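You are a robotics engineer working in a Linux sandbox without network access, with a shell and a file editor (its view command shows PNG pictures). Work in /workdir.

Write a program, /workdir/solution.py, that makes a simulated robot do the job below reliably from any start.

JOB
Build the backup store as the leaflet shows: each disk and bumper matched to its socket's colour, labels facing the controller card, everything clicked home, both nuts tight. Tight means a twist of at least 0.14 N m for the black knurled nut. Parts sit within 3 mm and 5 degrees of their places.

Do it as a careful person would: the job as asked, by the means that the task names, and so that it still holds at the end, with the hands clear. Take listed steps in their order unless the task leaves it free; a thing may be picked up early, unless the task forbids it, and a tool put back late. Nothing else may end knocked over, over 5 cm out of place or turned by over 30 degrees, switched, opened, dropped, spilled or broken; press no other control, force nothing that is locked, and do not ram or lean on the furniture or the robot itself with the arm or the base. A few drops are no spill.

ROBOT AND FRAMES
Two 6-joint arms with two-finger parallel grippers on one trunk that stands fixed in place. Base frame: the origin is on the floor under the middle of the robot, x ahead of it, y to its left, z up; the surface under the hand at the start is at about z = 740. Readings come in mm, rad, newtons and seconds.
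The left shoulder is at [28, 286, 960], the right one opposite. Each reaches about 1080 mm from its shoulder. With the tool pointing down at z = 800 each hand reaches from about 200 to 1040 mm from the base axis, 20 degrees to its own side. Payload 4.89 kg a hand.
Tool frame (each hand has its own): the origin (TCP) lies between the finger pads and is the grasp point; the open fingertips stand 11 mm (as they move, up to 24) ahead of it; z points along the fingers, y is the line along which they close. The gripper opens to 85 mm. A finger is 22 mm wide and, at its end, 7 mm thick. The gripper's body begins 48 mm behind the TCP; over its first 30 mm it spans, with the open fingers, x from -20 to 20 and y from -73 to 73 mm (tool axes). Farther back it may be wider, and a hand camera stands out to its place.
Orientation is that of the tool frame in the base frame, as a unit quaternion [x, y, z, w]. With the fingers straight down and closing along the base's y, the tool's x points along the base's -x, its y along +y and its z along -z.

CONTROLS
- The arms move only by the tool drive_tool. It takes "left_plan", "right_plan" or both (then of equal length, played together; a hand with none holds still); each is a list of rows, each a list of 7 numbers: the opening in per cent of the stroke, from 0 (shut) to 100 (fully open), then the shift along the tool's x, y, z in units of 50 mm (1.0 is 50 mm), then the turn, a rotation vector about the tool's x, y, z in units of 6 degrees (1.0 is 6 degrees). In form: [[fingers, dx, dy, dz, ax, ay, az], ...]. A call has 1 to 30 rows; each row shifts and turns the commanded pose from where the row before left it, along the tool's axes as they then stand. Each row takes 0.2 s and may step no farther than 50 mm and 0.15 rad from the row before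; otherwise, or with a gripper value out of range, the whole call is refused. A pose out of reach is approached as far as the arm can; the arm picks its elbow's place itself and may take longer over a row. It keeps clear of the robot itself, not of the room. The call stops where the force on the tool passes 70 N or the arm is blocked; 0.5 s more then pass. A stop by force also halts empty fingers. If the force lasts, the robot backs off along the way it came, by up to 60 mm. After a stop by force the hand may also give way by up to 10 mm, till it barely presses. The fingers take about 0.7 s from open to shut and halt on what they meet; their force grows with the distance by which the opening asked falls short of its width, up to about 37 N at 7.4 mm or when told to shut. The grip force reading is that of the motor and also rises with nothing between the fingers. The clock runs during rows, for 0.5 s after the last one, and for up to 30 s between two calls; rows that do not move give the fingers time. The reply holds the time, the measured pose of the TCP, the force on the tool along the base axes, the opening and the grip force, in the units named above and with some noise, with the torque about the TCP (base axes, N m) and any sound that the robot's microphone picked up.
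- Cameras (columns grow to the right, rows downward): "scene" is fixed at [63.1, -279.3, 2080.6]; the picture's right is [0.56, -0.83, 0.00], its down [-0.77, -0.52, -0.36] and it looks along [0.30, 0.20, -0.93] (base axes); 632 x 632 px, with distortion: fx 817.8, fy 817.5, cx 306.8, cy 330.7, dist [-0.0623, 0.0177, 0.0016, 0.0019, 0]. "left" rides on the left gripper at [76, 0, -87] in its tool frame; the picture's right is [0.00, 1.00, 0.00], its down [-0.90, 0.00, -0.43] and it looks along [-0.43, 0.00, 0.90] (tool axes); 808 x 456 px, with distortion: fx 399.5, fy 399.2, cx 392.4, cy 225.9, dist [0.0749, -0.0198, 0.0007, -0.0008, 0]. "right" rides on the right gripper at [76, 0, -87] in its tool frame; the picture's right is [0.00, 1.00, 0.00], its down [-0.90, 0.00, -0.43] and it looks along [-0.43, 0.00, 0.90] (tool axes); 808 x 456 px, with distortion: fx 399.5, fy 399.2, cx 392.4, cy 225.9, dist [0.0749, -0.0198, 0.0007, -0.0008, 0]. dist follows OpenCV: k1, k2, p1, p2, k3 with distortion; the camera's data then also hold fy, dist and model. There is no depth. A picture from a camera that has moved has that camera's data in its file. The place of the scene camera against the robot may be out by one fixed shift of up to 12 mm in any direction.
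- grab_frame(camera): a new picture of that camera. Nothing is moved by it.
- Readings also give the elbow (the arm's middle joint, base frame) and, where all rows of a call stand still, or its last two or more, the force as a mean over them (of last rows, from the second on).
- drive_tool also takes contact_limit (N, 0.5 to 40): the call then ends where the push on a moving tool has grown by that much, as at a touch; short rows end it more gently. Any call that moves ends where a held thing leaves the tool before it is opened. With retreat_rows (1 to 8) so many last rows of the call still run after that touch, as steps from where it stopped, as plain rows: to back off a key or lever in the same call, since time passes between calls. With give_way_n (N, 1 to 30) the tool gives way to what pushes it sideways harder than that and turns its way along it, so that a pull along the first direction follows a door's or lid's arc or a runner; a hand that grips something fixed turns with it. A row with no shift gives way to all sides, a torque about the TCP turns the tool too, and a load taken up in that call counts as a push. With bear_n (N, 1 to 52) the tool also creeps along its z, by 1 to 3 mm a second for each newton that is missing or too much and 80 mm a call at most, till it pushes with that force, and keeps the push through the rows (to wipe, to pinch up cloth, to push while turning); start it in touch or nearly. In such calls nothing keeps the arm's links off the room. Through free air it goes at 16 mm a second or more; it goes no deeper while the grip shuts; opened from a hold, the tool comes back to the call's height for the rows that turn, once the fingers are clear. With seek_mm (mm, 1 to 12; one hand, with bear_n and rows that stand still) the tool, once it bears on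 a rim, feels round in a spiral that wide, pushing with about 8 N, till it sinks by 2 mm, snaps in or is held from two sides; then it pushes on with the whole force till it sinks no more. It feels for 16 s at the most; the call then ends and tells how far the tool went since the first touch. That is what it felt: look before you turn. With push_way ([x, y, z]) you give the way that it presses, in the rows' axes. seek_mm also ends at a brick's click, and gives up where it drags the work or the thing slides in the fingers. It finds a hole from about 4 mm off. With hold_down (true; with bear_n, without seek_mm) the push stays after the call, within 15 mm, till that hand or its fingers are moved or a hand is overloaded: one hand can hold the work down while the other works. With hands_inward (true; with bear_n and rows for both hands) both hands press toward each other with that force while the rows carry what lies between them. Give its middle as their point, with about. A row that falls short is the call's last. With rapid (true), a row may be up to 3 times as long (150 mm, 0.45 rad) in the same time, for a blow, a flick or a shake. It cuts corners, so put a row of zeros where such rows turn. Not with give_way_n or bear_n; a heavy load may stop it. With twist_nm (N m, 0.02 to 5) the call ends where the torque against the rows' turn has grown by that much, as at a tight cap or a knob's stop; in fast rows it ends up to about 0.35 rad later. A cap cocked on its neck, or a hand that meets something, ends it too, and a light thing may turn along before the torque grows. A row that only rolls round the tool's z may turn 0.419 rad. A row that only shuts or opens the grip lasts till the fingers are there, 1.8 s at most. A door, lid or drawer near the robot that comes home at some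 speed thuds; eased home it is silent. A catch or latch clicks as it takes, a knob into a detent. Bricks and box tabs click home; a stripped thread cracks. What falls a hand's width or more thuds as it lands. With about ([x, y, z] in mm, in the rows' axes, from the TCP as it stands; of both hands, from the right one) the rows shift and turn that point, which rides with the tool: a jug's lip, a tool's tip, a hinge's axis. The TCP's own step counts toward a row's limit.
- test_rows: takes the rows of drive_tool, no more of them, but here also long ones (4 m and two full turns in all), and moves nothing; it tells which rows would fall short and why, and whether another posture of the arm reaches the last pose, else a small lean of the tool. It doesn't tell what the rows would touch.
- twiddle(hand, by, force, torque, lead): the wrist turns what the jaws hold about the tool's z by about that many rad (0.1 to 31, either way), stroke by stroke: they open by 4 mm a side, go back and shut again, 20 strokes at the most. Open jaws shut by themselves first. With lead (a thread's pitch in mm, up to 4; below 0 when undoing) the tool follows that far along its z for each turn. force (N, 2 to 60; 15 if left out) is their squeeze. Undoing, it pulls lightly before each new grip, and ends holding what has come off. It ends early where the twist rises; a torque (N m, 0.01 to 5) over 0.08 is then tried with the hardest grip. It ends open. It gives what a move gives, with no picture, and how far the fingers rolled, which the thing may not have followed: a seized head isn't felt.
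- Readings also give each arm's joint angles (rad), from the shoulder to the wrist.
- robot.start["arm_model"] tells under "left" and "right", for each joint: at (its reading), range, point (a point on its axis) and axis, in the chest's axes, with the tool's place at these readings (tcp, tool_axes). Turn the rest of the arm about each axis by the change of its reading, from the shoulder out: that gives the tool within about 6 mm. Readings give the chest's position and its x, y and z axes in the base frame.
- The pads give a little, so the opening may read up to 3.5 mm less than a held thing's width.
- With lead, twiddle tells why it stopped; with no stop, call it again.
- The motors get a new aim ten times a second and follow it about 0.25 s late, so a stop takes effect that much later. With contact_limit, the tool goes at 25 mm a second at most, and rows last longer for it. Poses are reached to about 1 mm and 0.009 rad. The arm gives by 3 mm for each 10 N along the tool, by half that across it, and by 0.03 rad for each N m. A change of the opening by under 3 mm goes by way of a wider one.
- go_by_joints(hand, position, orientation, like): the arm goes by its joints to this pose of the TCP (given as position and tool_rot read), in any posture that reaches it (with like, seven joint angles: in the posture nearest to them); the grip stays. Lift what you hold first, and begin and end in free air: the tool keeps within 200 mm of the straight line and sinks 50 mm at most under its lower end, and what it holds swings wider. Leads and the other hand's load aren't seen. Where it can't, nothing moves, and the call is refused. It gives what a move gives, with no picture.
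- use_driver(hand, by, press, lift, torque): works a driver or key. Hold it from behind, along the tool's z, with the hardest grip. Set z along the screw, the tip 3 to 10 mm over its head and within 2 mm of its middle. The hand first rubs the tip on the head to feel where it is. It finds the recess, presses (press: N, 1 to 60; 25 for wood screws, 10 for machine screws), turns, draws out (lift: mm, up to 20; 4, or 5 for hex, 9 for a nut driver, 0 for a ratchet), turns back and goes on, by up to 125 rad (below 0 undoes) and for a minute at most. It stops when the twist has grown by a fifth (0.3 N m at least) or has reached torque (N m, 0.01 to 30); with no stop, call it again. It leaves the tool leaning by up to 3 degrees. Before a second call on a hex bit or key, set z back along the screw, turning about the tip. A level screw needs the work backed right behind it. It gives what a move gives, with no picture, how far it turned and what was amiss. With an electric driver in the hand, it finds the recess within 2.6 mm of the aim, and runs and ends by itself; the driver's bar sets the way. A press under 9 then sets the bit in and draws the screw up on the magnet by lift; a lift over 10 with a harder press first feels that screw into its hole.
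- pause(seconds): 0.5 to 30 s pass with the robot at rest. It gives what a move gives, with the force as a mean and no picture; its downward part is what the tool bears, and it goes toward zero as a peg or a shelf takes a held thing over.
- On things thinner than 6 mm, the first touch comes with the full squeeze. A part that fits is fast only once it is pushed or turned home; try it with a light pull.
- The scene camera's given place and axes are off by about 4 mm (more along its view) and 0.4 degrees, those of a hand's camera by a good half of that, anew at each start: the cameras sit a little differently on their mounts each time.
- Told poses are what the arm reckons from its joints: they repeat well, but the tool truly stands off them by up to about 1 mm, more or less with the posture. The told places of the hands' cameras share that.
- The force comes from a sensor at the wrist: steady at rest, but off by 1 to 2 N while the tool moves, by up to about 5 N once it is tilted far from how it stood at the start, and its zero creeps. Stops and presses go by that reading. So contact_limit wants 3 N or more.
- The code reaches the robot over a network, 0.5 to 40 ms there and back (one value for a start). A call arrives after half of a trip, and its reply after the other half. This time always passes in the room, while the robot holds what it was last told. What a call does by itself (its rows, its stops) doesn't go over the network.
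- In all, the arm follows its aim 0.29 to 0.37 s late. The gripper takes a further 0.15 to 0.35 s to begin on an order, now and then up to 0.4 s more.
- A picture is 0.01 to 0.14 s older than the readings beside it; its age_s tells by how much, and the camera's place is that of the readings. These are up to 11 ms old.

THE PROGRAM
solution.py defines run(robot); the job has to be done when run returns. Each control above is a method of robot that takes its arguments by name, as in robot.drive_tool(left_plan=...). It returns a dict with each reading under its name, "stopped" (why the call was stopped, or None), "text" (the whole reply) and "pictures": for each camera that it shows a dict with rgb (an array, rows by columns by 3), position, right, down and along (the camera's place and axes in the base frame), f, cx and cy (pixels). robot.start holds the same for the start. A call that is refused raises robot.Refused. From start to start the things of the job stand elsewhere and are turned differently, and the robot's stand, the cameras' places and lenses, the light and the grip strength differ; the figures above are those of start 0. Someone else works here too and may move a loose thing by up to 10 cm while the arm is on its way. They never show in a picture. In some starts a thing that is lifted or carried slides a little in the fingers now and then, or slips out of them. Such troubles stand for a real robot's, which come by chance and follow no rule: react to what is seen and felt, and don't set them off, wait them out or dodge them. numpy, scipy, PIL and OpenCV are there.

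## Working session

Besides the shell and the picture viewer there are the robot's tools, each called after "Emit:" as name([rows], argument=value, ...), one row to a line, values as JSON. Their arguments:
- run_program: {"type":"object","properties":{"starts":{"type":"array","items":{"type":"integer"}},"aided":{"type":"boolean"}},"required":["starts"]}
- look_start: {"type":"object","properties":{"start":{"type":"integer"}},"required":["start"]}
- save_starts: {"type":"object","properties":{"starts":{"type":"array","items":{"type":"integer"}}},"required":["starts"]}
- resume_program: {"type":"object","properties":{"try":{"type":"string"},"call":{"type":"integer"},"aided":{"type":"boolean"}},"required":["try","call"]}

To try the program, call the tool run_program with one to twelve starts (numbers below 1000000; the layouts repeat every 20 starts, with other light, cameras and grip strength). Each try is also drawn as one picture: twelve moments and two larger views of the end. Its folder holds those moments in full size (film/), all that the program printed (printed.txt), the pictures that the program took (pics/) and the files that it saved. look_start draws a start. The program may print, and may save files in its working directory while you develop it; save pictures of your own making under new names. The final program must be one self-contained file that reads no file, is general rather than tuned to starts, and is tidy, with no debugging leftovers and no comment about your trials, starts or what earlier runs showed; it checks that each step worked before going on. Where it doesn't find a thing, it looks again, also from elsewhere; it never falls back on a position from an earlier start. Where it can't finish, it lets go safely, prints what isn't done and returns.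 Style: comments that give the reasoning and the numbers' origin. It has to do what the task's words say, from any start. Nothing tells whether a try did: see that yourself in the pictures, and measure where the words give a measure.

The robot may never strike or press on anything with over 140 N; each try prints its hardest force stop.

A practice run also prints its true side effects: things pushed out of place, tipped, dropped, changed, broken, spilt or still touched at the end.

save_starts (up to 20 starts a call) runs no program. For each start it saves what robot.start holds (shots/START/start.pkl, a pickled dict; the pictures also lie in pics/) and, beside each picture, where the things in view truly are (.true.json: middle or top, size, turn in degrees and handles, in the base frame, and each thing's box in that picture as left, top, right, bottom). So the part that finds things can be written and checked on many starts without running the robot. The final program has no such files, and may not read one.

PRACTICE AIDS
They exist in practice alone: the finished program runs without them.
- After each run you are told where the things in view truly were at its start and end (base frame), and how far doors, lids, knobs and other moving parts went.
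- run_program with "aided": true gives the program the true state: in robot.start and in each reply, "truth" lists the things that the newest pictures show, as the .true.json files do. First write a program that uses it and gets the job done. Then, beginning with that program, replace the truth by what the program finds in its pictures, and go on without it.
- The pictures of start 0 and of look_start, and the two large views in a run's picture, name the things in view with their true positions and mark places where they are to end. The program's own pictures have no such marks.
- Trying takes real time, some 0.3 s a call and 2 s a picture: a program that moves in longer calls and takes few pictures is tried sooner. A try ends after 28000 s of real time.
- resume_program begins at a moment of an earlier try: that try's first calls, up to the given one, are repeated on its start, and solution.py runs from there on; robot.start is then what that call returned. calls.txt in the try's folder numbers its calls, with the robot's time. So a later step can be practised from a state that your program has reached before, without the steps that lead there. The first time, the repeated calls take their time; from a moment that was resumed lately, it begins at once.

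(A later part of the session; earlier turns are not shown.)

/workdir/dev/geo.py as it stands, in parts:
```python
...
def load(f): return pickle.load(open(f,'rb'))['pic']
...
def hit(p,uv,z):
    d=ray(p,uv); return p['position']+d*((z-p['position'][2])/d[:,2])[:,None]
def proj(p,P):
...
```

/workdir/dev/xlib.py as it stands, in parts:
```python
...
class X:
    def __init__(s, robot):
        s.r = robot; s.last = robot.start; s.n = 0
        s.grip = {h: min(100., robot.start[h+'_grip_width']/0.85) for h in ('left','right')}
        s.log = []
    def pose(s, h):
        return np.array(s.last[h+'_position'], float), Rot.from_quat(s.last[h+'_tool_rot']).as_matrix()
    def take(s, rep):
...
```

View /workdir/v/a.png

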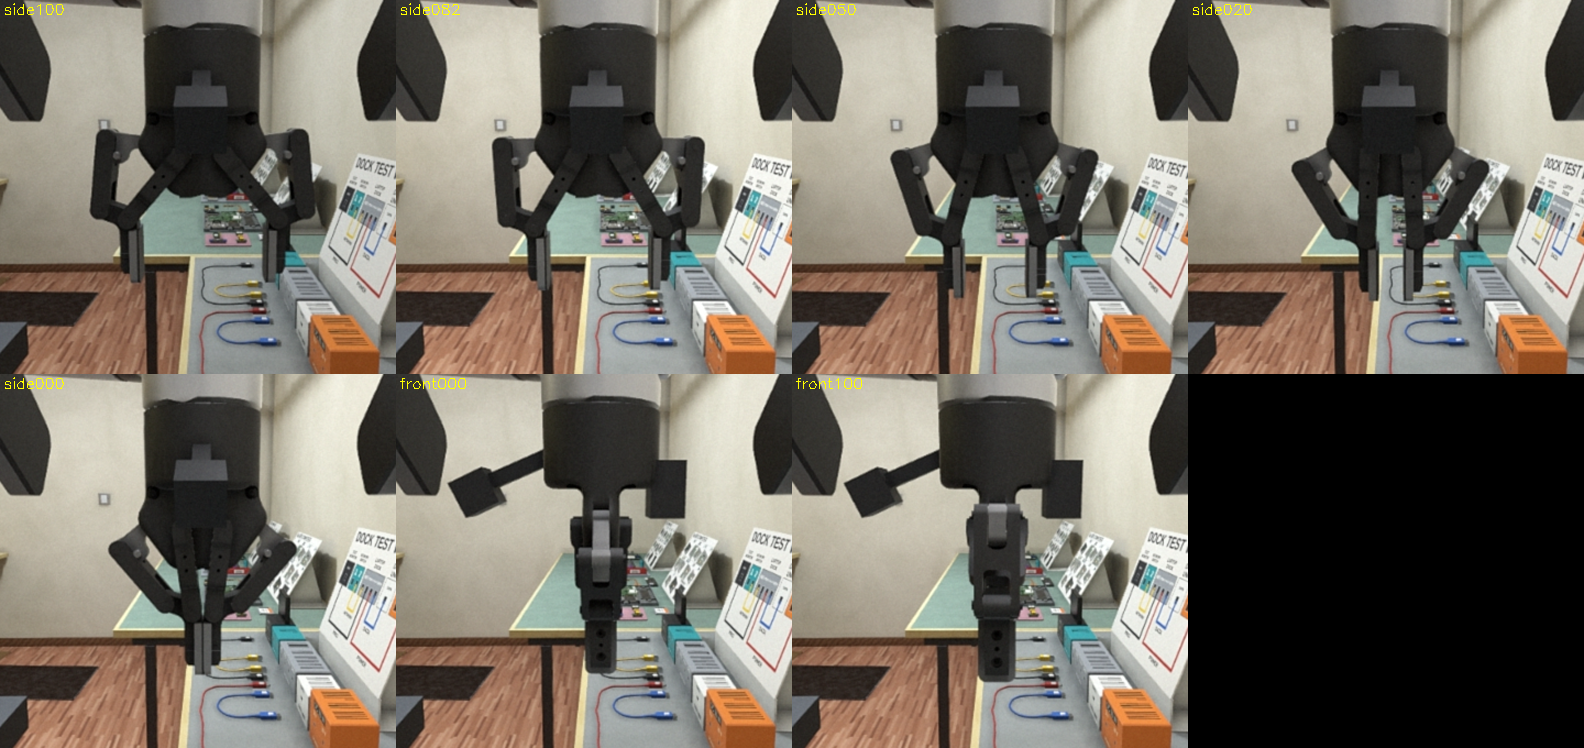

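View /workdir/v/b.png

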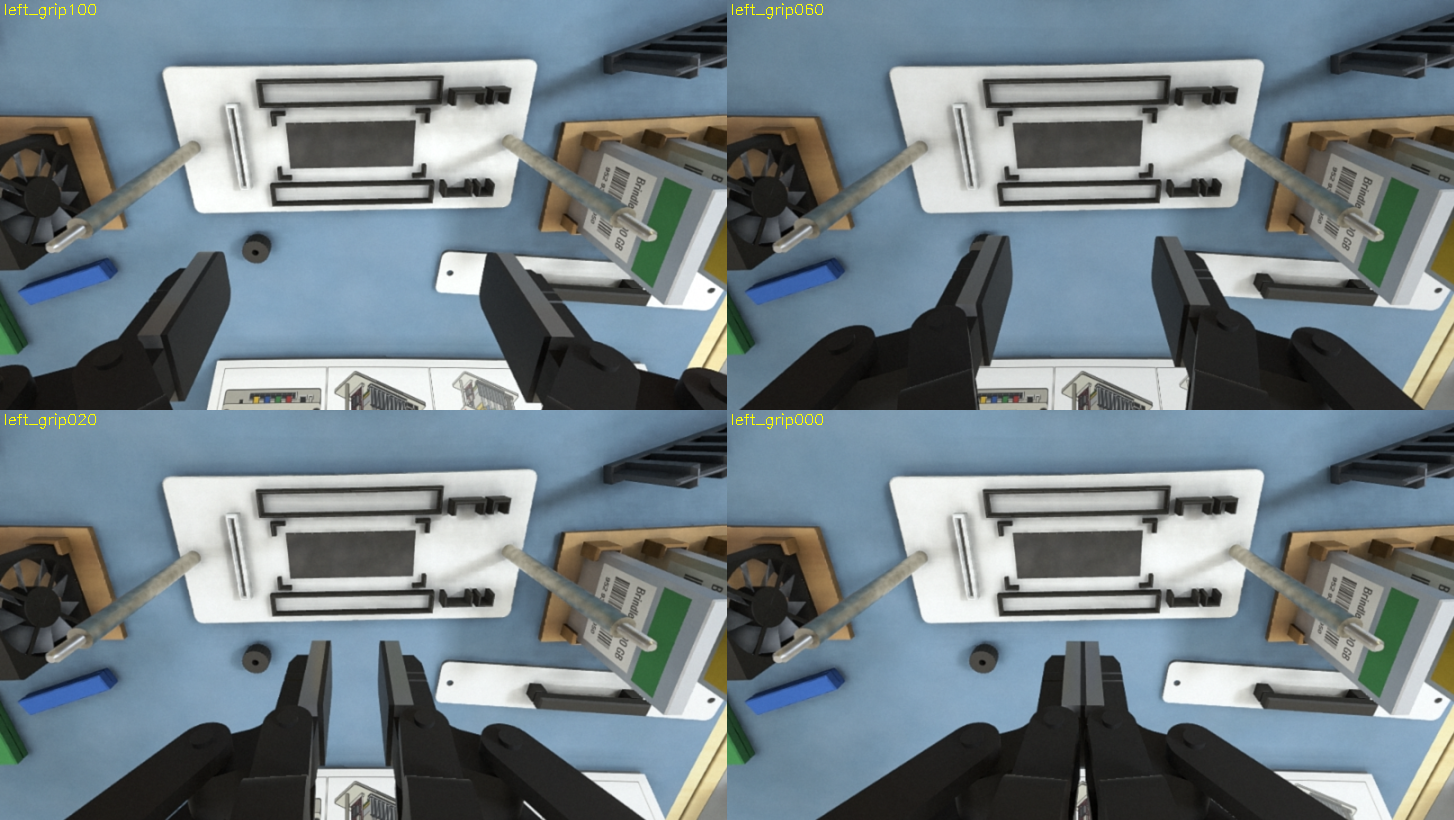

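```bash
mkdir -p /workdir/src && cd /workdir/src && cat > a_core.py <<'EOF'
import itertools

import cv2
import numpy as np
from scipy.spatial.transform import Rotation


# ------------------------------------------------------------------ poses
# A pose is a 4 x 4 matrix, in mm. Angles are in degrees unless a name says otherwise.

def pose(position=(0, 0, 0), turn=(0, 0, 0)):
    """The pose with this place and this rotation vector (degrees)."""
    T = np.eye(4)
    T[:3, :3] = cv2.Rodrigues(np.radians(np.asarray(turn, float)))[0]
    T[:3, 3] = position
    return T


def shift(x=0., y=0., z=0.):
    return pose((x, y, z))


def spin(yaw):
    return pose(turn=(0, 0, yaw))


def inv(T):
    out = np.eye(4)
    out[:3, :3] = T[:3, :3].T
    out[:3, 3] = -T[:3, :3].T @ T[:3, 3]
    return out


def apply(T, points):
    return np.asarray(points, float) @ T[:3, :3].T + T[:3, 3]


def turn_of(T):
    return Rotation.from_matrix(T[:3, :3]).as_rotvec(degrees=True)


def yaw_of(T):
    return np.degrees(np.arctan2(T[1, 0], T[0, 0]))


def wrap(angle):
    return (angle + 180.) % 360. - 180.


def norm(v):
    return np.linalg.norm(v, axis=-1)


def unit(v):
    return v / np.maximum(norm(v), 1e-9)[..., None]


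def nudged(T, x, pivot):
    """T shifted by x[:3] and turned by x[3:] about the pivot, all in the frame that T maps into."""
    return shift(*(pivot + x[:3])) @ pose(turn=x[3:6]) @ shift(*-pivot) @ T
EOF
cat > c_vision.py <<'EOF'


# ------------------------------------------------------------------ pictures

class View:
    """One picture of a hand camera, with the camera's pose and the hand's pose and opening."""

    def __init__(self, picture, hand=None, tool=None, opening=85.):
        self.hand, self.tool, self.opening = hand, tool, opening
        self.told = np.eye(4)
        axes = np.array([picture['right'], picture['down'], picture['along']], float).T
        self.told[:3, :3] = Rotation.from_matrix(axes).as_matrix()
        self.told[:3, 3] = picture['position']
        self.camera = self.told
        self.focal = np.array([picture['f'], picture.get('fy', picture['f'])], float)
        self.centre = np.array([picture['cx'], picture['cy']], float)
        self.dist = np.array(picture.get('dist', np.zeros(5)), float)
        self.image = np.asarray(picture['rgb'], np.float32)
        self.size = np.array(self.image.shape[1::-1])

    def pixels(self, in_camera):
        """Where points given in the camera's frame show (OpenCV's lens model)."""
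        depth = np.maximum(in_camera[..., 2], 1.)
        x, y = np.clip(in_camera[..., 0] / depth, -1.6, 1.6), np.clip(in_camera[..., 1] / depth, -1.2, 1.2)
        k1, k2, p1, p2, k3 = self.dist
        r = x * x + y * y
        gain = 1 + r * (k1 + r * (k2 + r * k3))
        return self.centre + self.focal * np.stack([x * gain + 2 * p1 * x * y + p2 * (r + 2 * x * x),
                                                    y * gain + p1 * (r + 2 * y * y) + 2 * p2 * x * y], -1)

    def project(self, points):
        return self.pixels(apply(inv(self.camera), points))

    def rays(self, pixels):
        """Unit rays through pixels, in the base frame."""
        K = np.array([[self.focal[0], 0, self.centre[0]], [0, self.focal[1], self.centre[1]], [0, 0, 1]])
        flat = cv2.undistortPoints(np.asarray(pixels, float).reshape(-1, 1, 2), K, self.dist)[:, 0]
        return unit(np.c_[flat, np.ones(len(flat))]) @ self.camera[:3, :3].T

    def inside(self, pixels, margin=2):
        return np.all((pixels >= margin) & (pixels <= self.size - 1 - margin), -1)

    def sample(self, pixels, image=None):
        """Interpolated values at an array of pixels of any shape."""
        image = self.image if image is None else image
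        flat = pixels.reshape(-1, 2).astype(np.float32)
        grid = np.resize(flat, (len(flat) // 1024 + 1, 1024, 2))        # remap takes under 32767 a side
        out = cv2.remap(image, grid, None, cv2.INTER_LINEAR, borderMode=cv2.BORDER_REPLICATE)
        return out.reshape(-1, *image.shape[2:])[:len(flat)].reshape(*pixels.shape[:-1], *image.shape[2:])


# ------------------------------------------------------------------ fitting shapes to edges

def cast(bodies, origin, rays):
    """Distance, paint and face normal of what each ray meets first among (shape, pose) pairs and the bench."""
    depth = np.where(rays[:, 2] < -1e-3, (BENCH_Z - origin[2]) / np.minimum(rays[:, 2], -1e-3), 1e4) + .3
    paint = np.full(len(rays), PAINT_INDEX['bench'])
    normal = np.tile([0., 0., 1.], (len(rays), 1))
    for shape, T in bodies:
        o, d = apply(inv(T), origin), rays @ T[:3, :3]
        near = np.flatnonzero(np.isfinite(enter_boxes(shape.bounds[None], o, d)[0][:, 0]))
        if len(near):
            t, p, n = shape.hit(o, d[near])
            first = t < depth[near]
            chosen = near[first]
            depth[chosen], paint[chosen], normal[chosen] = t[first], p[first], n[first] @ T[:3, :3].T
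    return depth, paint, normal


def shaded(paint, normal):
    """The colour to expect: the light comes from above, so upright faces show about 0.6 as bright."""
    return PAINT_RGB[paint] * (.6 + .4 * np.maximum(normal[:, 2], -.3))[:, None]


class Outline:
    """The points of a shape's edges that a view should show, each with the change of colour across it."""

    def __init__(self, view, shape, T, others, clear=2.5):
        self.view = view
        eye = view.camera[:3, 3]
        points, tangents = shape.edges(apply(inv(T), eye))
        world = apply(T, points)
        at = view.project(world)
        along = view.project(apply(T, points + tangents)) - at
        end_on = norm(along) * norm(world - eye) / view.focal[0] < .15
        keep = view.inside(at, 4) & ~end_on & ((world - eye) @ view.camera[:3, 2] > 20)
        points, world, at, along = points[keep], world[keep], at[keep], unit(along[keep])
        across = along[:, ::-1] * [1, -1]
        self.points, self.at, self.across, self.change = points, at, across, np.zeros((len(at), 3))
        if not len(at):
            return
        bodies = [(shape, T)] + list(others) + gripper_bodies(view)
        steps = np.array([-clear, -.8, .8, clear])
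        rays = np.r_[unit(world - eye), view.rays(at + steps[:, None, None] * across)]
        depth, paint, normal = cast(bodies, eye, rays)
        colour = shaded(paint, normal).reshape(5, -1, 3)
        paint = paint.reshape(5, -1)
        change = colour[3] - colour[2]
        # A second edge close by would pull the measure toward itself, unless it is much the fainter one.
        crowd = np.maximum(norm(colour[1] - colour[2]), norm(colour[4] - colour[3]))
        keep = ((depth[:len(at)] > norm(world - eye) - 1.) & (norm(change) > 18) & (crowd < .45 * norm(change))
                & np.all(paint != PAINT_INDEX['unknown'], 0))
        self.points, self.at, self.across, self.change = points[keep], at[keep], across[keep], change[keep]

    def profile(self, reach):
        """Offsets across each edge (px) and how steeply the picture changes there in the expected way."""
        offsets = np.arange(-reach - 1, reach + 1.01, .5)
        along = self.across[:, ::-1] * [-1, 1]
        pixels = (self.at[:, None, None] + offsets[None, :, None, None] * self.across[:, None, None]
                  + np.array([-2, -.7, .7, 2])[None, None, :, None] * along[:, None, None])
        level = np.einsum('nkc,nc->nk', self.view.sample(pixels).mean(2), unit(self.change))
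        return offsets[1:-1], level[:, 2:] - level[:, :-2]

    def match(self, reach):
        """Find each edge within reach px: sets found (pixels) and weight (0 where none shows)."""
        self.found, self.weight = self.at, np.zeros(len(self.at))
        if not len(self.at):
            return self
        offsets, slope = self.profile(reach)
        middle = slope[:, 1:-1]
        peak = (middle >= slope[:, :-2]) & (middle > slope[:, 2:])
        # A blurred edge climbs by about 0.4 of its step per px; steeper ones are no likelier to be ours.
        usual = .4 * norm(self.change)[:, None]
        merit = peak * np.minimum(middle, usual) * np.exp(-.5 * (offsets[1:-1] / reach) ** 2)
        best, row = merit.argmax(1) + 1, np.arange(len(slope))
        before, top, after = slope[row, best - 1], slope[row, best], slope[row, best + 1]
        fine = np.clip(.5 * (before - after) / np.minimum(before - 2 * top + after, -1e-6), -1, 1)
        self.found = self.at + (offsets[best] + .5 * fine)[:, None] * self.across
        shows = (merit.max(1) > 0) & (top > np.maximum(3., .18 * usual[:, 0]))
        self.weight = shows * np.clip(top / 20., .2, 1.)
        return self

    def misses(self, in_camera):
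        """Distance (px) from each edge, with the shape at this pose in the camera's frame, to the one found."""
        return np.sum((self.view.pixels(apply(in_camera, self.points)) - self.found) * self.across, 1)


def solve(misses, weight, x, sigma, scale):
    """Robust least squares (Tukey's weights, cut off at scale px), with x drawn to 0 by its spread sigma.

    Returns x and its covariance. An edge point counts as good to 0.6 px: neighbours share their errors."""
    free = np.flatnonzero(sigma > 0)
    x = x.copy()
    for cut in (2.5 * scale, 1.5 * scale, scale, scale):
        r = misses(x)
        J = np.array([(misses(x + 1e-3 * np.eye(len(x))[k]) - r) / 1e-3 for k in free]).T
        w = weight * np.maximum(1 - (r / cut) ** 2, 0) ** 2 / .6 ** 2
        H = J.T @ (w[:, None] * J) + np.diag(sigma[free] ** -2.)
        x[free] -= np.linalg.solve(H, J.T @ (w * r) + x[free] / sigma[free] ** 2)
    spread = np.zeros((len(x), len(x)))
    spread[np.ix_(free, free)] = np.linalg.inv(H)
    return x, spread


class Fit:
    """A shape's pose refined on the edges in some views.

    sigma is how far the guess may be off: mm along, then degrees about, the axes of frame (0: not at all).
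    share is the part of the expected edge points that were found within 1 px."""

    def __init__(self, views, shape, guess, sigma, others=(), reaches=(6, 3, 1.5), frame=np.eye(4), start=None):
        sigma = np.asarray(sigma, float)
        pivot = apply(inv(frame) @ guess, shape.middle)

        def placed(x):
            return frame @ nudged(inv(frame) @ guess, x, pivot)

        def misses(x):
            T = placed(x)
            return np.concatenate([o.misses(inv(o.view.camera) @ T) for o in self.outlines])

        x = np.zeros(6) if start is None else start
        for reach in reaches:
            self.outlines = [Outline(v, shape, placed(x), others).match(reach) for v in views]
            weight = np.concatenate([o.weight for o in self.outlines])
            x, self.spread = solve(misses, weight, x, sigma, max(.5 * reach, 1.))
        self.pose, self.step = placed(x), x
        self.residual = misses(x)
        self.good = (np.abs(self.residual) < 1) & (weight > 0)
        self.count = int(self.good.sum())
        self.share = self.count / max(len(weight), 1)
EOF
cat > b_shapes.py <<'EOF'


# ------------------------------------------------------------------ shapes

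BENCH_Z = 740.

# How the upward faces look once a picture is scaled so that the bench has its colour below.
PAINT = dict(bench=(100, 135, 165), white=(225, 225, 225), black=(52, 50, 46), mat=(72, 72, 70), slate=(70, 75, 88),
             silver=(205, 208, 220), steel=(170, 165, 150), paper=(235, 232, 220), wood=(165, 120, 72),
             board=(45, 100, 45), olive=(85, 120, 50), maroon=(130, 35, 45), red=(200, 60, 55), green=(60, 150, 70),
             blue=(55, 100, 200), yellow=(230, 190, 50), pad=(45, 45, 48), unknown=(0, 0, 0))
PAINT_INDEX = {name: k for k, name in enumerate(PAINT)}
PAINT_RGB = np.array(list(PAINT.values()), float)


def enter_boxes(boxes, origin, rays):
    """For rays x boxes (each a low and a high corner): where the ray enters (inf: never), and through which axis."""
    steep = 1 / np.where(np.abs(rays) < 1e-9, 1e-9, rays)[:, None]
    a, b = (boxes[:, 0] - origin) * steep, (boxes[:, 1] - origin) * steep
    first, last = np.minimum(a, b), np.maximum(a, b).min(2)
    t = first.max(2)
    return np.where((t <= last) & (last > 0), t, np.inf), first.argmax(2)


class Shape:
    """A thing made of boxes (paint, x0, x1, y0, y1, z0, z1) and upright rods (paint, x, y, radius, z0, z1).

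    Boxes under blunt are rounded or bevelled in fact: they hide things, but give no edges to measure."""

    def __init__(self, boxes=(), rods=(), blunt=(), spacing=2.5):
        every = list(boxes) + list(blunt)
        self.boxes = np.sort(np.array([b[1:] for b in every], float).reshape(-1, 3, 2), 2).transpose(0, 2, 1)
        self.rods = np.array([r[1:] for r in rods], float).reshape(-1, 5)
        self.paints = np.array([PAINT_INDEX[p[0]] for p in every + list(rods)])
        around = [[(x - r, y - r, z0), (x + r, y + r, z1)] for x, y, r, z0, z1 in self.rods]
        self.blocks = np.r_[self.boxes, np.reshape(around, (-1, 2, 3))]
        self.bounds = np.array([self.blocks[:, 0].min(0), self.blocks[:, 1].max(0)])
        self.middle, self.spacing = self.bounds.mean(0), spacing
        self.corners = np.array(list(itertools.product(*self.bounds.T)))
        points, tangents = [np.zeros((0, 3))], [np.zeros((0, 3))]
        for box, axis in itertools.product(self.boxes[:len(boxes)], range(3)):
            spans = [self.stations(*box[:, k]) if k == axis else box[:, k] for k in range(3)]
            points.append(np.reshape(list(itertools.product(*spans)), (-1, 3)))
            tangents.append(np.tile(np.eye(3)[axis], (len(points[-1]), 1)))
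        for x, y, r, z0, z1 in self.rods:
            angle = np.linspace(0, 2 * np.pi, max(12, int(4 * np.pi * r / spacing)), endpoint=False)
            for z in (z0, z1):
                points.append(np.c_[x + r * np.cos(angle), y + r * np.sin(angle), np.full(len(angle), z)])
                tangents.append(np.c_[-np.sin(angle), np.cos(angle), 0 * angle])
        self.points, self.tangents = np.concatenate(points), np.concatenate(tangents)

    def stations(self, low, high):
        """Places along an edge, away from its corners."""
        if high - low < 2.5:
            return np.zeros(0)
        count = int(np.clip(round((high - low) / self.spacing), 2, 30))
        return low + (high - low) * (np.arange(count) + 1) / (count + 1)

    def edges(self, eye):
        """Points on the edges and their directions; a rod's flanks depend on where it is seen from."""
        points, tangents = [self.points], [self.tangents]
        for x, y, r, z0, z1 in self.rods:
            toward = np.arctan2(eye[1] - y, eye[0] - x)
            half = np.arccos(min(1., r / max(np.hypot(eye[0] - x, eye[1] - y), 1e-6)))
            z = self.stations(z0, z1)
            for angle in (toward - half, toward + half):
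                points.append(np.c_[0 * z + x + r * np.cos(angle), 0 * z + y + r * np.sin(angle), z])
                tangents.append(np.tile([0., 0., 1.], (len(z), 1)))
        return np.concatenate(points), np.concatenate(tangents)

    def hit(self, origin, rays):
        """Distance, paint and normal where rays, in the shape's frame, meet it."""
        row = np.arange(len(rays))
        t, axis = enter_boxes(self.blocks, origin, rays)
        flank = np.zeros(t.shape, bool)
        for k, (x, y, r, _, _) in enumerate(self.rods, len(self.boxes)):
            o, d = origin[:2] - (x, y), rays[:, :2]
            a, b = np.maximum(np.sum(d * d, 1), 1e-12), d @ o
            root = np.sqrt(np.maximum(b * b - a * (o @ o - r * r), 0))
            enter, leave = (-b - root) / a, (-b + root) / a
            flank[:, k] = enter > t[:, k] - 1e-6
            meet = np.maximum(enter, np.minimum(t[:, k], 1e6))
            z = origin[2] + meet * rays[:, 2]
            within = (root > 0) & (meet < leave) & (np.abs(z - self.blocks[k, :, 2].mean())
                                                    < np.ptp(self.blocks[k, :, 2]) / 2 + 1e-3)
            t[:, k] = np.where(within, meet, np.inf)
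        first = t.argmin(1)
        t = t[row, first]
        normal = -np.eye(3)[axis[row, first]] * np.sign(rays)
        outward = (origin + np.minimum(t, 1e6)[:, None] * rays - self.blocks[first].mean(1)) * [1, 1, 0]
        return t, self.paints[first], np.where(flank[row, first][:, None], unit(outward), normal)


def mirrored(boxes, x=False, y=False):
    """The boxes with their mirror images in x and in y."""
    signs = itertools.product((1, -1) if x else (1,), (1, -1) if y else (1,))
    return [(p, a * x0, a * x1, b * y0, b * y1, z0, z1) for a, b in signs for p, x0, x1, y0, y1, z0, z1 in boxes]


def block(paint, length, width, z0, z1, x=0., y=0.):
    return paint, x - length / 2, x + length / 2, y - width / 2, y + width / 2, z0, z1


def fingertip(opening):
    """How far the fingertips stand ahead of the TCP: each swings on a link 57 mm long (11 mm open, 24 shut)."""
    return np.sqrt(57. ** 2 - (opening / 2 - 5.) ** 2) - 32.3


def gripper_bodies(view):
    """What the hand's own fingers hide in its picture: the pads, their backing and the links, with a margin."""
    if view.tool is None:
        return []
    y, z = view.opening / 2, fingertip(view.opening)
    boxes = [('unknown', -12, 12, y - .3, y + 9, z - 39, z + 1), ('unknown', -10, 10, y + 6, y + 15, z - 39, z - 3),
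             ('unknown', -21, 21, y - 1, y + 24, z - 60, z - 34), ('unknown', -21, 21, y, 78, z - 75, z - 42),
             ('unknown', -22, 22, -75, 75, -80, -38)]
    return [(Shape(blunt=mirrored(boxes, y=True)), view.camera @ inv(view.told) @ view.tool if False else view.tool)]
EOF
cat > ../dev/dv.py <<'EOF'
import sys,os,pickle,glob,json
import numpy as np, cv2
np.set_printoptions(precision=2,suppress=True,linewidth=170)
for f in sorted(glob.glob('/workdir/src/[a-e]*.py')): exec(compile(open(f).read(),f,'exec'))
def loadview(f):
    d=pickle.load(open(f,'rb')); p=d['pic']; s=d['state']
    h=min(('left','right'),key=lambda h:abs(norm(np.array(s[h+'_position'])-p['position'])-115))
    T=np.eye(4); T[:3,:3]=Rotation.from_quat(s[h+'_tool_rot']).as_matrix(); T[:3,3]=s[h+'_position']
    v=View(p,h,T,s[h+'_grip_width']); v.name=os.path.basename(f)[:-4]; v.state=s
    return v
def draw(o,s=3,crop=True,T=None):
    v=o.view; im=cv2.resize((255*(np.clip(v.image,0,255)/255.)**.75).astype('u1')[:,:,::-1],None,fx=s,fy=s,interpolation=cv2.INTER_CUBIC)
    at=o.at if T is None else v.project(apply(T,o.points))
    for a,f,w,n in zip(at,o.found,o.weight,o.across):
        r=abs((a-f)@n)
        c=(0,255,0) if w>0 and r<.5 else (0,255,255) if w>0 and r<1 else (0,0,255) if w>0 else (255,0,255)
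        cv2.circle(im,tuple(int(round(16*q)) for q in (a+.5)*s-.5),20,c,-1,cv2.LINE_AA,4)
    if crop and len(at):
        lo=np.maximum(at.min(0)-15,0)*s; hi=(at.max(0)+15)*s
        im=im[int(lo[1]):int(hi[1]),int(lo[0]):int(hi[0])]
    im=np.ascontiguousarray(im)
    cv2.putText(im,getattr(v,'name',''),(3,12),0,.45,(0,255,255))
    return im
def mosaic(ims,out,W=1600):
    rows=[];cur=[];w=0
    for i in ims:
        if i.shape[1]>W: i=cv2.resize(i,None,fx=W/i.shape[1],fy=W/i.shape[1],interpolation=cv2.INTER_AREA)[:,:W]
        if w+i.shape[1]>W: rows.append(cur);cur=[];w=0
        cur.append(i);w+=i.shape[1]
    rows.append(cur); o=[]
    for r in rows:
        h=max(i.shape[0] for i in r); m=np.zeros((h,W,3),'u1'); x=0
        for i in r: m[:i.shape[0],x:x+i.shape[1]]=i; x+=i.shape[1]
        o.append(m)
    cv2.imwrite(out,np.vstack(o))
def pv(v,T,axes,off,ra,rb,s=6,grid=10,gamma=.7):
    """plane view in object frame T; axes e.g. (0,1); off = coordinate of the third axis"""
    a=np.arange(ra[0],ra[1],1/s); b=np.arange(rb[1],rb[0],-1/s); aa,bb=np.meshgrid(a,b)
    P=np.full(aa.shape+(3,),float(off)); P[...,axes[0]]=aa; P[...,axes[1]]=bb
    uv=v.project(apply(T,P)).astype('f4')
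    im=cv2.remap(np.clip(v.image,0,255).astype('u1')[:,:,::-1].copy(),uv,None,cv2.INTER_CUBIC)
    im=(255*(im/255.)**gamma).astype('u1'); ov=im.copy()
    for t in range(int(np.ceil(ra[0]/grid))*grid,int(ra[1])+1,grid):
        c=int(round((t-ra[0])*s)); cv2.line(ov,(c,0),(c,im.shape[0]),(0,0,255),1)
        for i in (im,ov): cv2.putText(i,str(t),(c+1,10),0,.35,(0,255,255))
    for t in range(int(np.ceil(rb[0]/grid))*grid,int(rb[1])+1,grid):
        c=int(round((rb[1]-t)*s)); cv2.line(ov,(0,c),(im.shape[1],c),(0,0,255),1)
        for i in (im,ov): cv2.putText(i,str(t),(1,c-1),0,.35,(0,255,255))
    return cv2.addWeighted(im,.7,ov,.3,0)
EOF
cd /workdir; cat > dev/cal1.py <<'EOF'
exec(open('/workdir/dev/dv.py').read())
BASE=Shape([block('white',248,108,0,10),block('mat',92,34,10,10.3)]+mirrored([('black',-62,62,29,31.7,10,17),('black',-62,62,44.3,47,10,17)],y=True)+mirrored([('black',59.3,62,29,47,10,17),('black',52.3,55,15.5,25,10,14),('black',46,55,22.3,25,10,14)],True,True),
  rods=[('steel',x,0,r,a,b) for x in (-114,114) for r,a,b in ((4.5,10,133),(2.5,133,147))],
  blunt=mirrored([('unknown',-104,-67,29,39,10,24)],y=True)+[('unknown',74,83,-32,32,10,20)]+mirrored([('unknown',118,124.2,48,54.2,0,10.2)],True,True))
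T0=shift(484,-30,740)@spin(-89)
for h in ('left','right'):
    vs=[loadview(f) for f in sorted(glob.glob(f'runs/004_start0/{h}_cal*.pkl'))]
    for mode in ('cam','tool'):
        for v in vs:
            if mode=='tool':
                v.told=v.told.copy(); v.told[:3,3]=v.tool[:3,3]+v.told[:3,:3]@(np.array([[0,1,0],[-.9026,0,-.4305],[-.4305,0,.9026]])@[76,0,-87])
            v.camera=v.told
        x=np.zeros(12); piv=T0[:3,3]
        fix=lambda x:pose(x[6:9],x[9:12])
        for reach in (8,4,2,2):
            for v in vs: v.camera=v.told@fix(x)
            os_=[Outline(v,BASE,nudged(T0,x[:6],piv),[]).match(reach) for v in vs]
            ms=lambda x:np.concatenate([o.misses(inv(o.view.told@fix(x))@nudged(T0,x[:6],piv)) for o in os_])
            w=np.concatenate([o.weight for o in os_])
            x,S=solve(ms,w,x,np.array([5,5,5,1,1,2,3,3,3,.5,.5,.5]),max(1.5,reach/2))
        r=ms(x); print(h,mode,x,'rms',np.sqrt(np.mean(r[(w>0)&(abs(r)<1.5)]**2)),len(r))
        T=nudged(T0,x[:6],piv)
        for v in vs:
            v.camera=v.told@fix(x)
            f=Fit([v],BASE,T,[5,5,5,0,0,2],reaches=(2,1.5)); print('   ',v.name,f.step[[0,1,2,5]],'%.2f %d rms %.2f'%(f.share,f.count,f.residual[f.good].std()),v.tool[:3,3])
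    mosaic([draw(os_[k],2) for k in (1,3,7,11)],f'v/{h}.png')
EOF
time python3 dev/cal1.py
```

```text
left cam [ 1.11 -0.45  1.72  0.04 -0.03 -0.15 -0.03  1.86 -1.44 -0.17 -0.12 -0.01] rms 0.6601339467109459 16218
    left_cal00 [-0.   -0.05 -1.18 -0.02] 0.88 953 rms 0.48 [ 515.1  -29.7 1038.7]
    left_cal01 [-0.2   0.26 -0.23  0.03] 0.77 758 rms 0.48 [514.9 -30.1 929.2]
    left_cal02 [ 0.11  0.06 -0.19  0.01] 0.70 697 rms 0.47 [444.5 -29.6 905.5]
    left_cal03 [-0.41 -0.1   0.13 -0.16] 0.71 608 rms 0.57 [384.8 -29.3 890.5]
    left_cal04 [ 0.21  0.05 -0.26  0.13] 0.69 652 rms 0.48 [ 465.7 -100.8  905.2]
    left_cal05 [ 0.18  0.39  0.13 -0.11] 0.66 636 rms 0.49 [466.5  40.2 905. ]
    left_cal06 [ 0.07  0.14  0.23 -0.11] 0.70 694 rms 0.49 [452.5   2.1 915.5]
    left_cal07 [-0.01  0.13  0.11  0.01] 0.73 639 rms 0.49 [484.   15.1 915.9]
    left_cal08 [-0.17  0.31 -0.61 -0.02] 0.87 688 rms 0.50 [484.8 -60.7 929.2]
    left_cal09 [ 0.03  0.02 -0.13  0.08] 0.74 750 rms 0.52 [441.7 -14.9 915.9]
    left_cal10 [ 0.23 -0.16 -0.11  0.03] 0.73 724 rms 0.47 [452.1 -61.8 916. ]
    left_cal11 [ 0.    0.04 -0.54 -0.02] 0.77 663 rms 0.52 [483.5 -74.7 915.9]
    left_cal12 [-0.07  0.09 -0.37  0.07] 0.89 703 rms 0.51 [483.6   1.  928. ]
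    left_cal13 [-0.01 -0.06 -0.25  0.01] 0.72 676 rms 0.47 [439.4 -29.8 915.8]
    left_cal14 [ 0.26 -0.12 -0.2   0.03] 0.73 756 rms 0.47 [461.8 -68.6 915.6]
    left_cal15 [-0.22 -0.01 -0.29 -0.08] 0.71 739 rms 0.47 [506.3 -68.5 915.3]
    left_cal16 [-0.06 -0.09  0.08 -0.11] 0.77 797 rms 0.48 [516.8 -51.7 949.7]
left tool [ 0.7  -0.52  1.31  0.02 -0.    0.13 -0.4   2.01 -1.04 -0.17 -0.06 -0.29] rms 0.6589983541865475 16223
    left_cal00 [-0.04  0.04 -1.03 -0.02] 0.88 957 rms 0.48 [ 515.1  -29.7 1038.7]
    left_cal01 [-0.07  0.12 -0.42  0.04] 0.77 758 rms 0.48 [514.9 -30.1 929.2]
    left_cal02 [ 0.22  0.07 -0.54  0.02] 0.69 692 rms 0.46 [444.5 -29.6 905.5]
    left_cal03 [ 0.06 -0.14  0.13 -0.05] 0.65 559 rms 0.52 [384.8 -29.3 890.5]
    left_cal04 [ 0.1   0.05 -0.44  0.07] 0.68 647 rms 0.47 [ 465.7 -100.8  905.2]
    left_cal05 [ 0.15  0.33  0.37 -0.13] 0.65 631 rms 0.48 [466.5  40.2 905. ]
    left_cal06 [ 0.05  0.08  0.14 -0.1 ] 0.70 692 rms 0.49 [452.5   2.1 915.5]
    left_cal07 [-0.05  0.35  0.22  0.01] 0.73 641 rms 0.49 [484.   15.1 915.9]
    left_cal08 [-0.15  0.24 -0.59 -0.02] 0.87 694 rms 0.51 [484.8 -60.7 929.2]
    left_cal09 [-0.16 -0.04 -0.04  0.11] 0.73 742 rms 0.52 [441.7 -14.9 915.9]
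    left_cal10 [ 0.2  -0.13  0.02  0.02] 0.73 729 rms 0.48 [452.1 -61.8 916. ]
    left_cal11 [-0.09 -0.03 -0.27 -0.02] 0.77 666 rms 0.52 [483.5 -74.7 915.9]
    left_cal12 [ 0.07 -0.09 -0.66  0.08] 0.89 707 rms 0.51 [483.6   1.  928. ]
    left_cal13 [ 0.22  0.17 -0.18  0.02] 0.73 679 rms 0.47 [439.4 -29.8 915.8]
    left_cal14 [ 0.13 -0.05 -0.23  0.03] 0.73 758 rms 0.47 [461.8 -68.6 915.6]
    left_cal15 [-0.22 -0.03 -0.08 -0.09] 0.70 728 rms 0.47 [506.3 -68.5 915.3]
    left_cal16 [-0.   -0.13  0.18 -0.11] 0.77 792 rms 0.48 [516.8 -51.7 949.7]
right cam [ 0.61 -0.53  2.88  0.01 -0.09 -0.05  0.13 -0.94  0.31 -0.31 -0.14  0.25] rms 0.67010791895251 16236
    right_cal00 [ 0.01  0.02 -1.24 -0.02] 0.89 990 rms 0.49 [ 515.3  -30.4 1038.8]
    right_cal01 [-0.12 -0.03 -0.27  0.05] 0.78 770 rms 0.50 [515.2 -29.7 928.7]
    right_cal02 [ 0.13 -0.03 -0.3   0.02] 0.72 686 rms 0.49 [443.3 -30.3 906.5]
    right_cal03 [ 0.11  0.06 -0.1  -0.23] 0.65 562 rms 0.56 [385.5 -30.4 890.2]
    right_cal04 [ 0.11 -0.08  0.24  0.14] 0.70 665 rms 0.48 [ 466.3 -100.   905.5]
    right_cal05 [-0.19  0.12  0.37 -0.13] 0.66 642 rms 0.50 [466.4  39.3 905.7]
    right_cal06 [ 0.12  0.1   0.24 -0.14] 0.72 711 rms 0.51 [453.    1.9 915.6]
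    right_cal07 [ 0.02  0.16 -0.28 -0.01] 0.73 641 rms 0.47 [484.7  14.3 915.9]
    right_cal08 [-0.06 -0.17 -0.38  0.02] 0.86 693 rms 0.48 [483.2 -61.3 928.4]
    right_cal09 [ 0.1   0.01 -0.06  0.06] 0.73 747 rms 0.53 [441.5 -15.  916.1]
    right_cal10 [ 0.13 -0.17  0.16  0.07] 0.72 724 rms 0.49 [452.3 -61.8 916.2]
    right_cal11 [-0.01 -0.44  0.19  0.  ] 0.70 618 rms 0.43 [483.4 -74.4 915.7]
    right_cal12 [-0.09 -0.26 -0.56  0.04] 0.86 703 rms 0.49 [484.4   0.6 929. ]
    right_cal13 [ 0.04  0.13 -0.15  0.08] 0.78 753 rms 0.51 [439.2 -29.8 916. ]
    right_cal14 [ 0.23  0.11 -0.4  -0.13] 0.70 743 rms 0.48 [461.7   8.7 916.3]
    right_cal15 [-0.28 -0.02 -0.06  0.05] 0.72 759 rms 0.49 [506.5   8.8 916. ]
    right_cal16 [ 0.04  0.11  0.01 -0.05] 0.80 784 rms 0.48 [518.  -10.7 949. ]
right tool [ 0.47  0.23  1.89  0.02 -0.05 -0.11  0.2  -0.67  0.37 -0.31 -0.15  0.31] rms 0.6620222539107796 16280
    right_cal00 [ 0.03 -0.03 -1.24 -0.01] 0.89 963 rms 0.47 [ 515.3  -30.4 1038.8]
    right_cal01 [-0.22  0.11 -0.43  0.03] 0.77 760 rms 0.50 [515.2 -29.7 928.7]
    right_cal02 [ 0.01  0.1  -0.26  0.01] 0.71 681 rms 0.48 [443.3 -30.3 906.5]
    right_cal03 [ 0.41  0.01 -0.27 -0.15] 0.61 528 rms 0.48 [385.5 -30.4 890.2]
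    right_cal04 [ 0.22 -0.09  0.1   0.15] 0.70 665 rms 0.48 [ 466.3 -100.   905.5]
    right_cal05 [ 0.08 -0.09  0.04 -0.13] 0.68 659 rms 0.49 [466.4  39.3 905.7]
    right_cal06 [-0.09  0.09  0.27 -0.15] 0.70 702 rms 0.50 [453.    1.9 915.6]
    right_cal07 [-0.05  0.25 -0.19 -0.01] 0.72 641 rms 0.47 [484.7  14.3 915.9]
    right_cal08 [ 0.07 -0.08 -0.36  0.03] 0.86 700 rms 0.48 [483.2 -61.3 928.4]
    right_cal09 [-0.06 -0.03 -0.12  0.03] 0.73 746 rms 0.52 [441.5 -15.  916.1]
    right_cal10 [ 0.17 -0.07  0.    0.05] 0.72 726 rms 0.49 [452.3 -61.8 916.2]
    right_cal11 [-0.21 -0.33 -0.04  0.01] 0.71 619 rms 0.43 [483.4 -74.4 915.7]
    right_cal12 [-0.07 -0.07 -0.61  0.04] 0.86 702 rms 0.50 [484.4   0.6 929. ]
    right_cal13 [ 0.23 -0.05  0.02  0.02] 0.75 712 rms 0.49 [439.2 -29.8 916. ]
    right_cal14 [ 0.07  0.03  0.03 -0.12] 0.71 747 rms 0.47 [461.7   8.7 916.3]
    right_cal15 [-0.05 -0.   -0.03  0.05] 0.72 760 rms 0.50 [506.5   8.8 916. ]
    right_cal16 [ 0.03  0.15  0.17 -0.04] 0.80 782 rms 0.48 [518.  -10.7 949. ]
real	0m32.440s
user	0m29.075s
sys	0m3.484s
```

```bash
cd /workdir; cat >> dev/dv.py <<'EOF'
def dimfit(views,make,P,T0s,sigT,sigP=2.,cams=None,reaches=(4,2,1.5,1.5),others=(),perview=(.3,.3,.3,.03,.03,.03),fixed=(),bias=True,quiet=False):
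    """fit named dimensions P (dict) + object poses T0s (list; all of the same shape) + per-view camera noise (+ per-hand camera fix when cams is a dict)"""
    names=list(P); p0=np.array([P[n] for n in names],float)
    nP=len(names); nT=len(T0s); hands=sorted(cams) if cams is not None else []
    sig=np.r_[[0 if n in fixed else sigP for n in names],np.tile(sigT,nT),np.tile([3,3,3,.5,.5,.5],len(hands)),.5 if bias else 0,np.tile(perview,len(views))]
    x=np.zeros(len(sig)); iT=nP; iH=iT+6*nT; iB=iH+6*len(hands); iV=iB+1
    cam0=[v.camera if cams is None else v.told for v in views]
    def cam(x,k):
        c=cam0[k]
        if cams is not None:
            j=iH+6*hands.index(views[k].hand); c=c@pose(x[j:j+3],x[j+3:j+6])
        j=iV+6*k; return c@pose(x[j:j+3],x[j+3:j+6])
    Tof=lambda x,i:nudged(T0s[i],x[iT+6*i:iT+6*i+6],T0s[i][:3,3])
    mk=lambda x:make(dict(zip(names,p0+x[:nP])))
    for reach in reaches:
        S=mk(x); dB=[]
        for k in range(nP):
            y=x.copy(); y[k]+=.01; dB.append((mk(y).blocks-S.blocks)/.01)
        dB=np.array(dB).reshape(nP,len(S.blocks),2,3); items=[]
        for k,v in enumerate(views):
            v.camera=cam(x,k)
            for i in range(nT):
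                o=Outline(v,S,Tof(x,i),list(others)+[(S,Tof(x,j)) for j in range(nT) if j!=i]).match(reach)
                if not len(o.points): continue
                t=(o.points[:,None]-S.blocks[None,:,0])/np.maximum(S.blocks[:,1]-S.blocks[:,0],1e-6)
                ins=np.all((t>-1e-6)&(t<1+1e-6),2); on=((abs(t)<1e-6)|(abs(t-1)<1e-6)).sum(2)*1.
                rr=np.hypot(t[...,0]-.5,t[...,1]-.5); on[:,len(S.boxes):]=np.where(abs(rr-.5)<1e-6,3,0)[:,len(S.boxes):]
                b=(ins*on).argmax(1); t=t[np.arange(len(b)),b]
                D=dB[:,b,0]*(1-t)+dB[:,b,1]*t
                items.append((k,i,o,D,np.sign(o.change.sum(1))))
        xl=x.copy()
        def res(x,it):
            k,i,o,D,sg=it; pts=o.points+np.tensordot(x[:nP]-xl[:nP],D,1)
            return np.sum((o.view.pixels(apply(inv(cam(x,k))@Tof(x,i),pts))-o.found)*o.across,1)+sg*x[iB]
        for cut in (max(2.5,reach),max(1.5,reach/2),max(1,reach/3)):
            H=np.zeros((len(x),len(x))); g=np.zeros(len(x)); allr=[]
            for it in items:
                k,i,o=it[:3]; idx=list(range(nP))+list(range(iT+6*i,iT+6*i+6))+[iB]+list(range(iV+6*k,iV+6*k+6))
                if cams is not None: j=iH+6*hands.index(views[k].hand); idx+=list(range(j,j+6))
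                idx=[j for j in idx if sig[j]>0]
                r=res(x,it); J=[]
                for j in idx:
                    y=x.copy(); y[j]+=1e-3; J.append((res(y,it)-r)/1e-3)
                J=np.array(J).T; w=o.weight*np.maximum(1-(r/cut)**2,0)**2/.5**2
                H[np.ix_(idx,idx)]+=J.T@(w[:,None]*J); g[idx]+=J.T@(w*r); allr.append(r[o.weight>0])
            fr=np.flatnonzero(sig>0); Hf=H[np.ix_(fr,fr)]+np.diag(sig[fr]**-2.)
            x[fr]-=np.linalg.solve(Hf,g[fr]+x[fr]/sig[fr]**2)
    sd=np.zeros(len(x)); sd[fr]=np.sqrt(np.diag(np.linalg.inv(Hf))); r=np.concatenate(allr)
    if not quiet:
        print('rms %.2f inl %.2f n %d bias %.2f'%(r[abs(r)<1].std(),np.mean(abs(r)<1),len(r),x[iB]))
        print('  '.join('%s=%.2f(%.2f)'%(n,p0[k]+x[k],sd[k]) for k,n in enumerate(names)))
        for i in range(nT): print('pose',Tof(x,i)[:3,3],turn_of(Tof(x,i)))
    for j,h in enumerate(hands): cams[h]=pose(x[iH+6*j:iH+6*j+3],x[iH+6*j+3:iH+6*j+6]); print(h,x[iH+6*j:iH+6*j+6])
    for k,v in enumerate(views): v.camera=cam(x,k)
    return mk(x),[Tof(x,i) for i in range(nT)],x[iV:].reshape(-1,6)
EOF
cat > dev/cal2.py <<'EOF'
exec(open('/workdir/dev/dv.py').read())
P=dict(L=124,W=54,H=10,mx=46,my=17,mh=.3,fy=38,fo=9,fi=6.3,fxo=62,fxi=59.3,fh=7,fh1=5.5,ft=1.2,cx=55,cy=25,cxi=52.3,cyi=22.3,cxe=46,cye=15.5,ch=4,px=114,pr=4.5,ph=133,sr=2.5,
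  a0=-104,a1=-101.3,a2=-94.7,a3=-92,b0=-89.5,b1=-86.8,b2=-71.2,b3=-68.5,ay0=29,ay1=35.3,ay2=38,ah=14,bh=14,s0=77,s1=79,sy=28.3)
def make(p):
    globals().update({k:v for k,v in p.items()})
    fr=[('black',-fxo,fxo,fy-fo,fy-fi,H,H+fh1),('black',-fxo,fxo,fy+fi,fy+fo,H,H+fh1),('black',-fxo,fxo,fy-fo,fy-fo+ft,H+fh1,H+fh),('black',-fxo,fxo,fy+fo-ft,fy+fo,H+fh1,H+fh)]
    en=[('black',fxi,fxo,fy-fo,fy+fo,H,H+fh1),('black',fxo-ft,fxo,fy-fo,fy+fo,H+fh1,H+fh),('black',cxi,cx,cye,cy,H,H+ch),('black',cxe,cx,cyi,cy,H,H+ch)]
    br=[('black',a0,a1,ay0,ay2,H,H+ah),('black',a2,a3,ay0,ay2,H,H+ah),('black',a0,a3,ay1,ay2,H,H+ah),('black',b0,b1,ay0,ay2,H,H+bh),('black',b2,b3,ay0,ay2,H,H+bh),('black',b0,b3,ay1,ay2,H,H+bh)]
    return Shape([block('white',2*L,2*W,0,H),block('mat',2*mx,2*my,H,H+max(mh,.01))]+mirrored(fr+br,y=True)+mirrored(en,True,True),
  rods=[('steel',x,0,r,a,b) for x in (-px,px) for r,a,b in ((pr,H,ph),(sr,ph,147))],
  blunt=[('unknown',74,83,-32,32,10,20)]+mirrored([('unknown',118,124.2,48,54.2,0,10.2),('unknown',0,124.2,0,54.2,0,1)],True,True))
T0=shift(484.6,-30.3,741)@spin(-89)
vs=[loadview(f) for f in sorted(glob.glob(f'runs/004_start0/*_cal*.pkl'))][::2]+[loadview('runs/003_start0/'+n+'.pkl') for n in 'base_top base_top2 base_m base_l base_r bp_obl rack_top rack_obl disk_top disk_obl'.split()]
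cams={'left':0,'right':0}
S,Ts,pv_=dimfit(vs,make,P,[T0],[3,3,3,.1,.1,1],cams=cams,reaches=(7,3,2,1.5,1.5),fixed=('H',))
print(pv_)
pickle.dump((cams,Ts[0]),open('dev/cams0.pkl','wb'))
mosaic([draw(Outline(v,S,Ts[0],[]).match(1.5),2) for v in vs if v.name in('base_top2','base_m','left_cal06','left_cal02')],'v/a.png')
EOF
time python3 dev/cal2.py
```

```text
rms 0.29 inl 0.95 n 26847 bias 0.77
L=125.03(0.05)  W=54.86(0.03)  H=10.00(0.00)  mx=45.83(0.02)  my=16.59(0.01)  mh=1.06(0.03)  fy=37.63(0.02)  fo=8.55(0.01)  fi=6.98(0.01)  fxo=61.93(0.03)  fxi=60.28(0.03)  fh=5.07(0.03)  fh1=5.10(0.02)  ft=1.64(0.02)  cx=55.22(0.03)  cy=24.98(0.02)  cxi=53.37(0.03)  cyi=23.17(0.02)  cxe=46.28(0.04)  cye=16.16(0.03)  ch=4.05(0.05)  px=114.86(0.05)  pr=4.47(0.01)  ph=132.53(0.08)  sr=2.01(0.02)  a0=-104.69(0.05)  a1=-102.64(0.05)  a2=-94.75(0.05)  a3=-92.81(0.04)  b0=-89.19(0.04)  b1=-87.11(0.04)  b2=-70.00(0.04)  b3=-68.10(0.03)  ay0=29.11(0.02)  ay1=36.26(0.03)  ay2=38.06(0.02)  ah=12.17(0.05)  bh=12.56(0.05)  s0=77.00(2.00)  s1=79.00(2.00)  sy=28.30(2.00)
pose [484.77 -30.51 742.51] [  0.09  -0.01 -88.95]
left [-0.66  1.89 -3.42 -0.18  0.03 -0.18]
right [-0.16 -1.04 -0.47 -0.32 -0.12  0.18]
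[[-0.27 -0.23 -0.55  0.04 -0.03 -0.01]
 [-0.09 -0.1   0.25  0.   -0.02  0.  ]
 [-0.08 -0.11 -0.16  0.    0.01  0.01]
 [-0.34  0.11  0.   -0.   -0.01  0.02]
 [-0.29  0.3   0.2   0.01 -0.01 -0.02]
 [ 0.18  0.11 -0.16  0.01  0.    0.02]
 [ 0.1  -0.11  0.47  0.04 -0.   -0.01]
 [ 0.08 -0.14 -0.09 -0.05  0.03  0.  ]
 [ 0.1   0.62 -0.15 -0.    0.01 -0.01]
 [ 0.2   0.4   0.1   0.01  0.01 -0.01]
 [ 0.24 -0.04 -0.19  0.08  0.   -0.  ]
 [ 0.47  0.19 -0.11 -0.04 -0.01  0.03]
 [ 0.2  -0.32 -0.08 -0.02  0.02 -0.03]
 [ 0.18 -0.02 -0.38  0.    0.01 -0.01]
 [ 0.02 -0.13  0.33 -0.02  0.01 -0.01]
 [ 0.11  0.07 -0.1   0.    0.   -0.  ]
 [ 0.21 -0.42 -0.25 -0.01  0.03 -0.  ]
 [-0.26 -0.39 -0.68  0.09 -0.01 -0.01]
 [-0.64 -0.49  0.11  0.03 -0.03 -0.02]
 [-0.21 -0.18  0.53 -0.11 -0.   -0.02]
 [ 0.18  0.1   0.16 -0.05  0.    0.01]
 [-0.02  0.   -0.1  -0.02 -0.01  0.03]
 [ 0.13 -0.81  0.24  0.01  0.02  0.04]
 [-1.24 -0.09  0.23  0.02 -0.05  0.02]
 [-0.37  0.33  0.54 -0.   -0.01 -0.02]
 [ 0.73  0.49 -0.62  0.01  0.02 -0.01]
 [ 0.68  0.85  0.4  -0.02  0.02  0.  ]]
real	0m42.271s
user	1m0.903s
sys	0m2.171s
```

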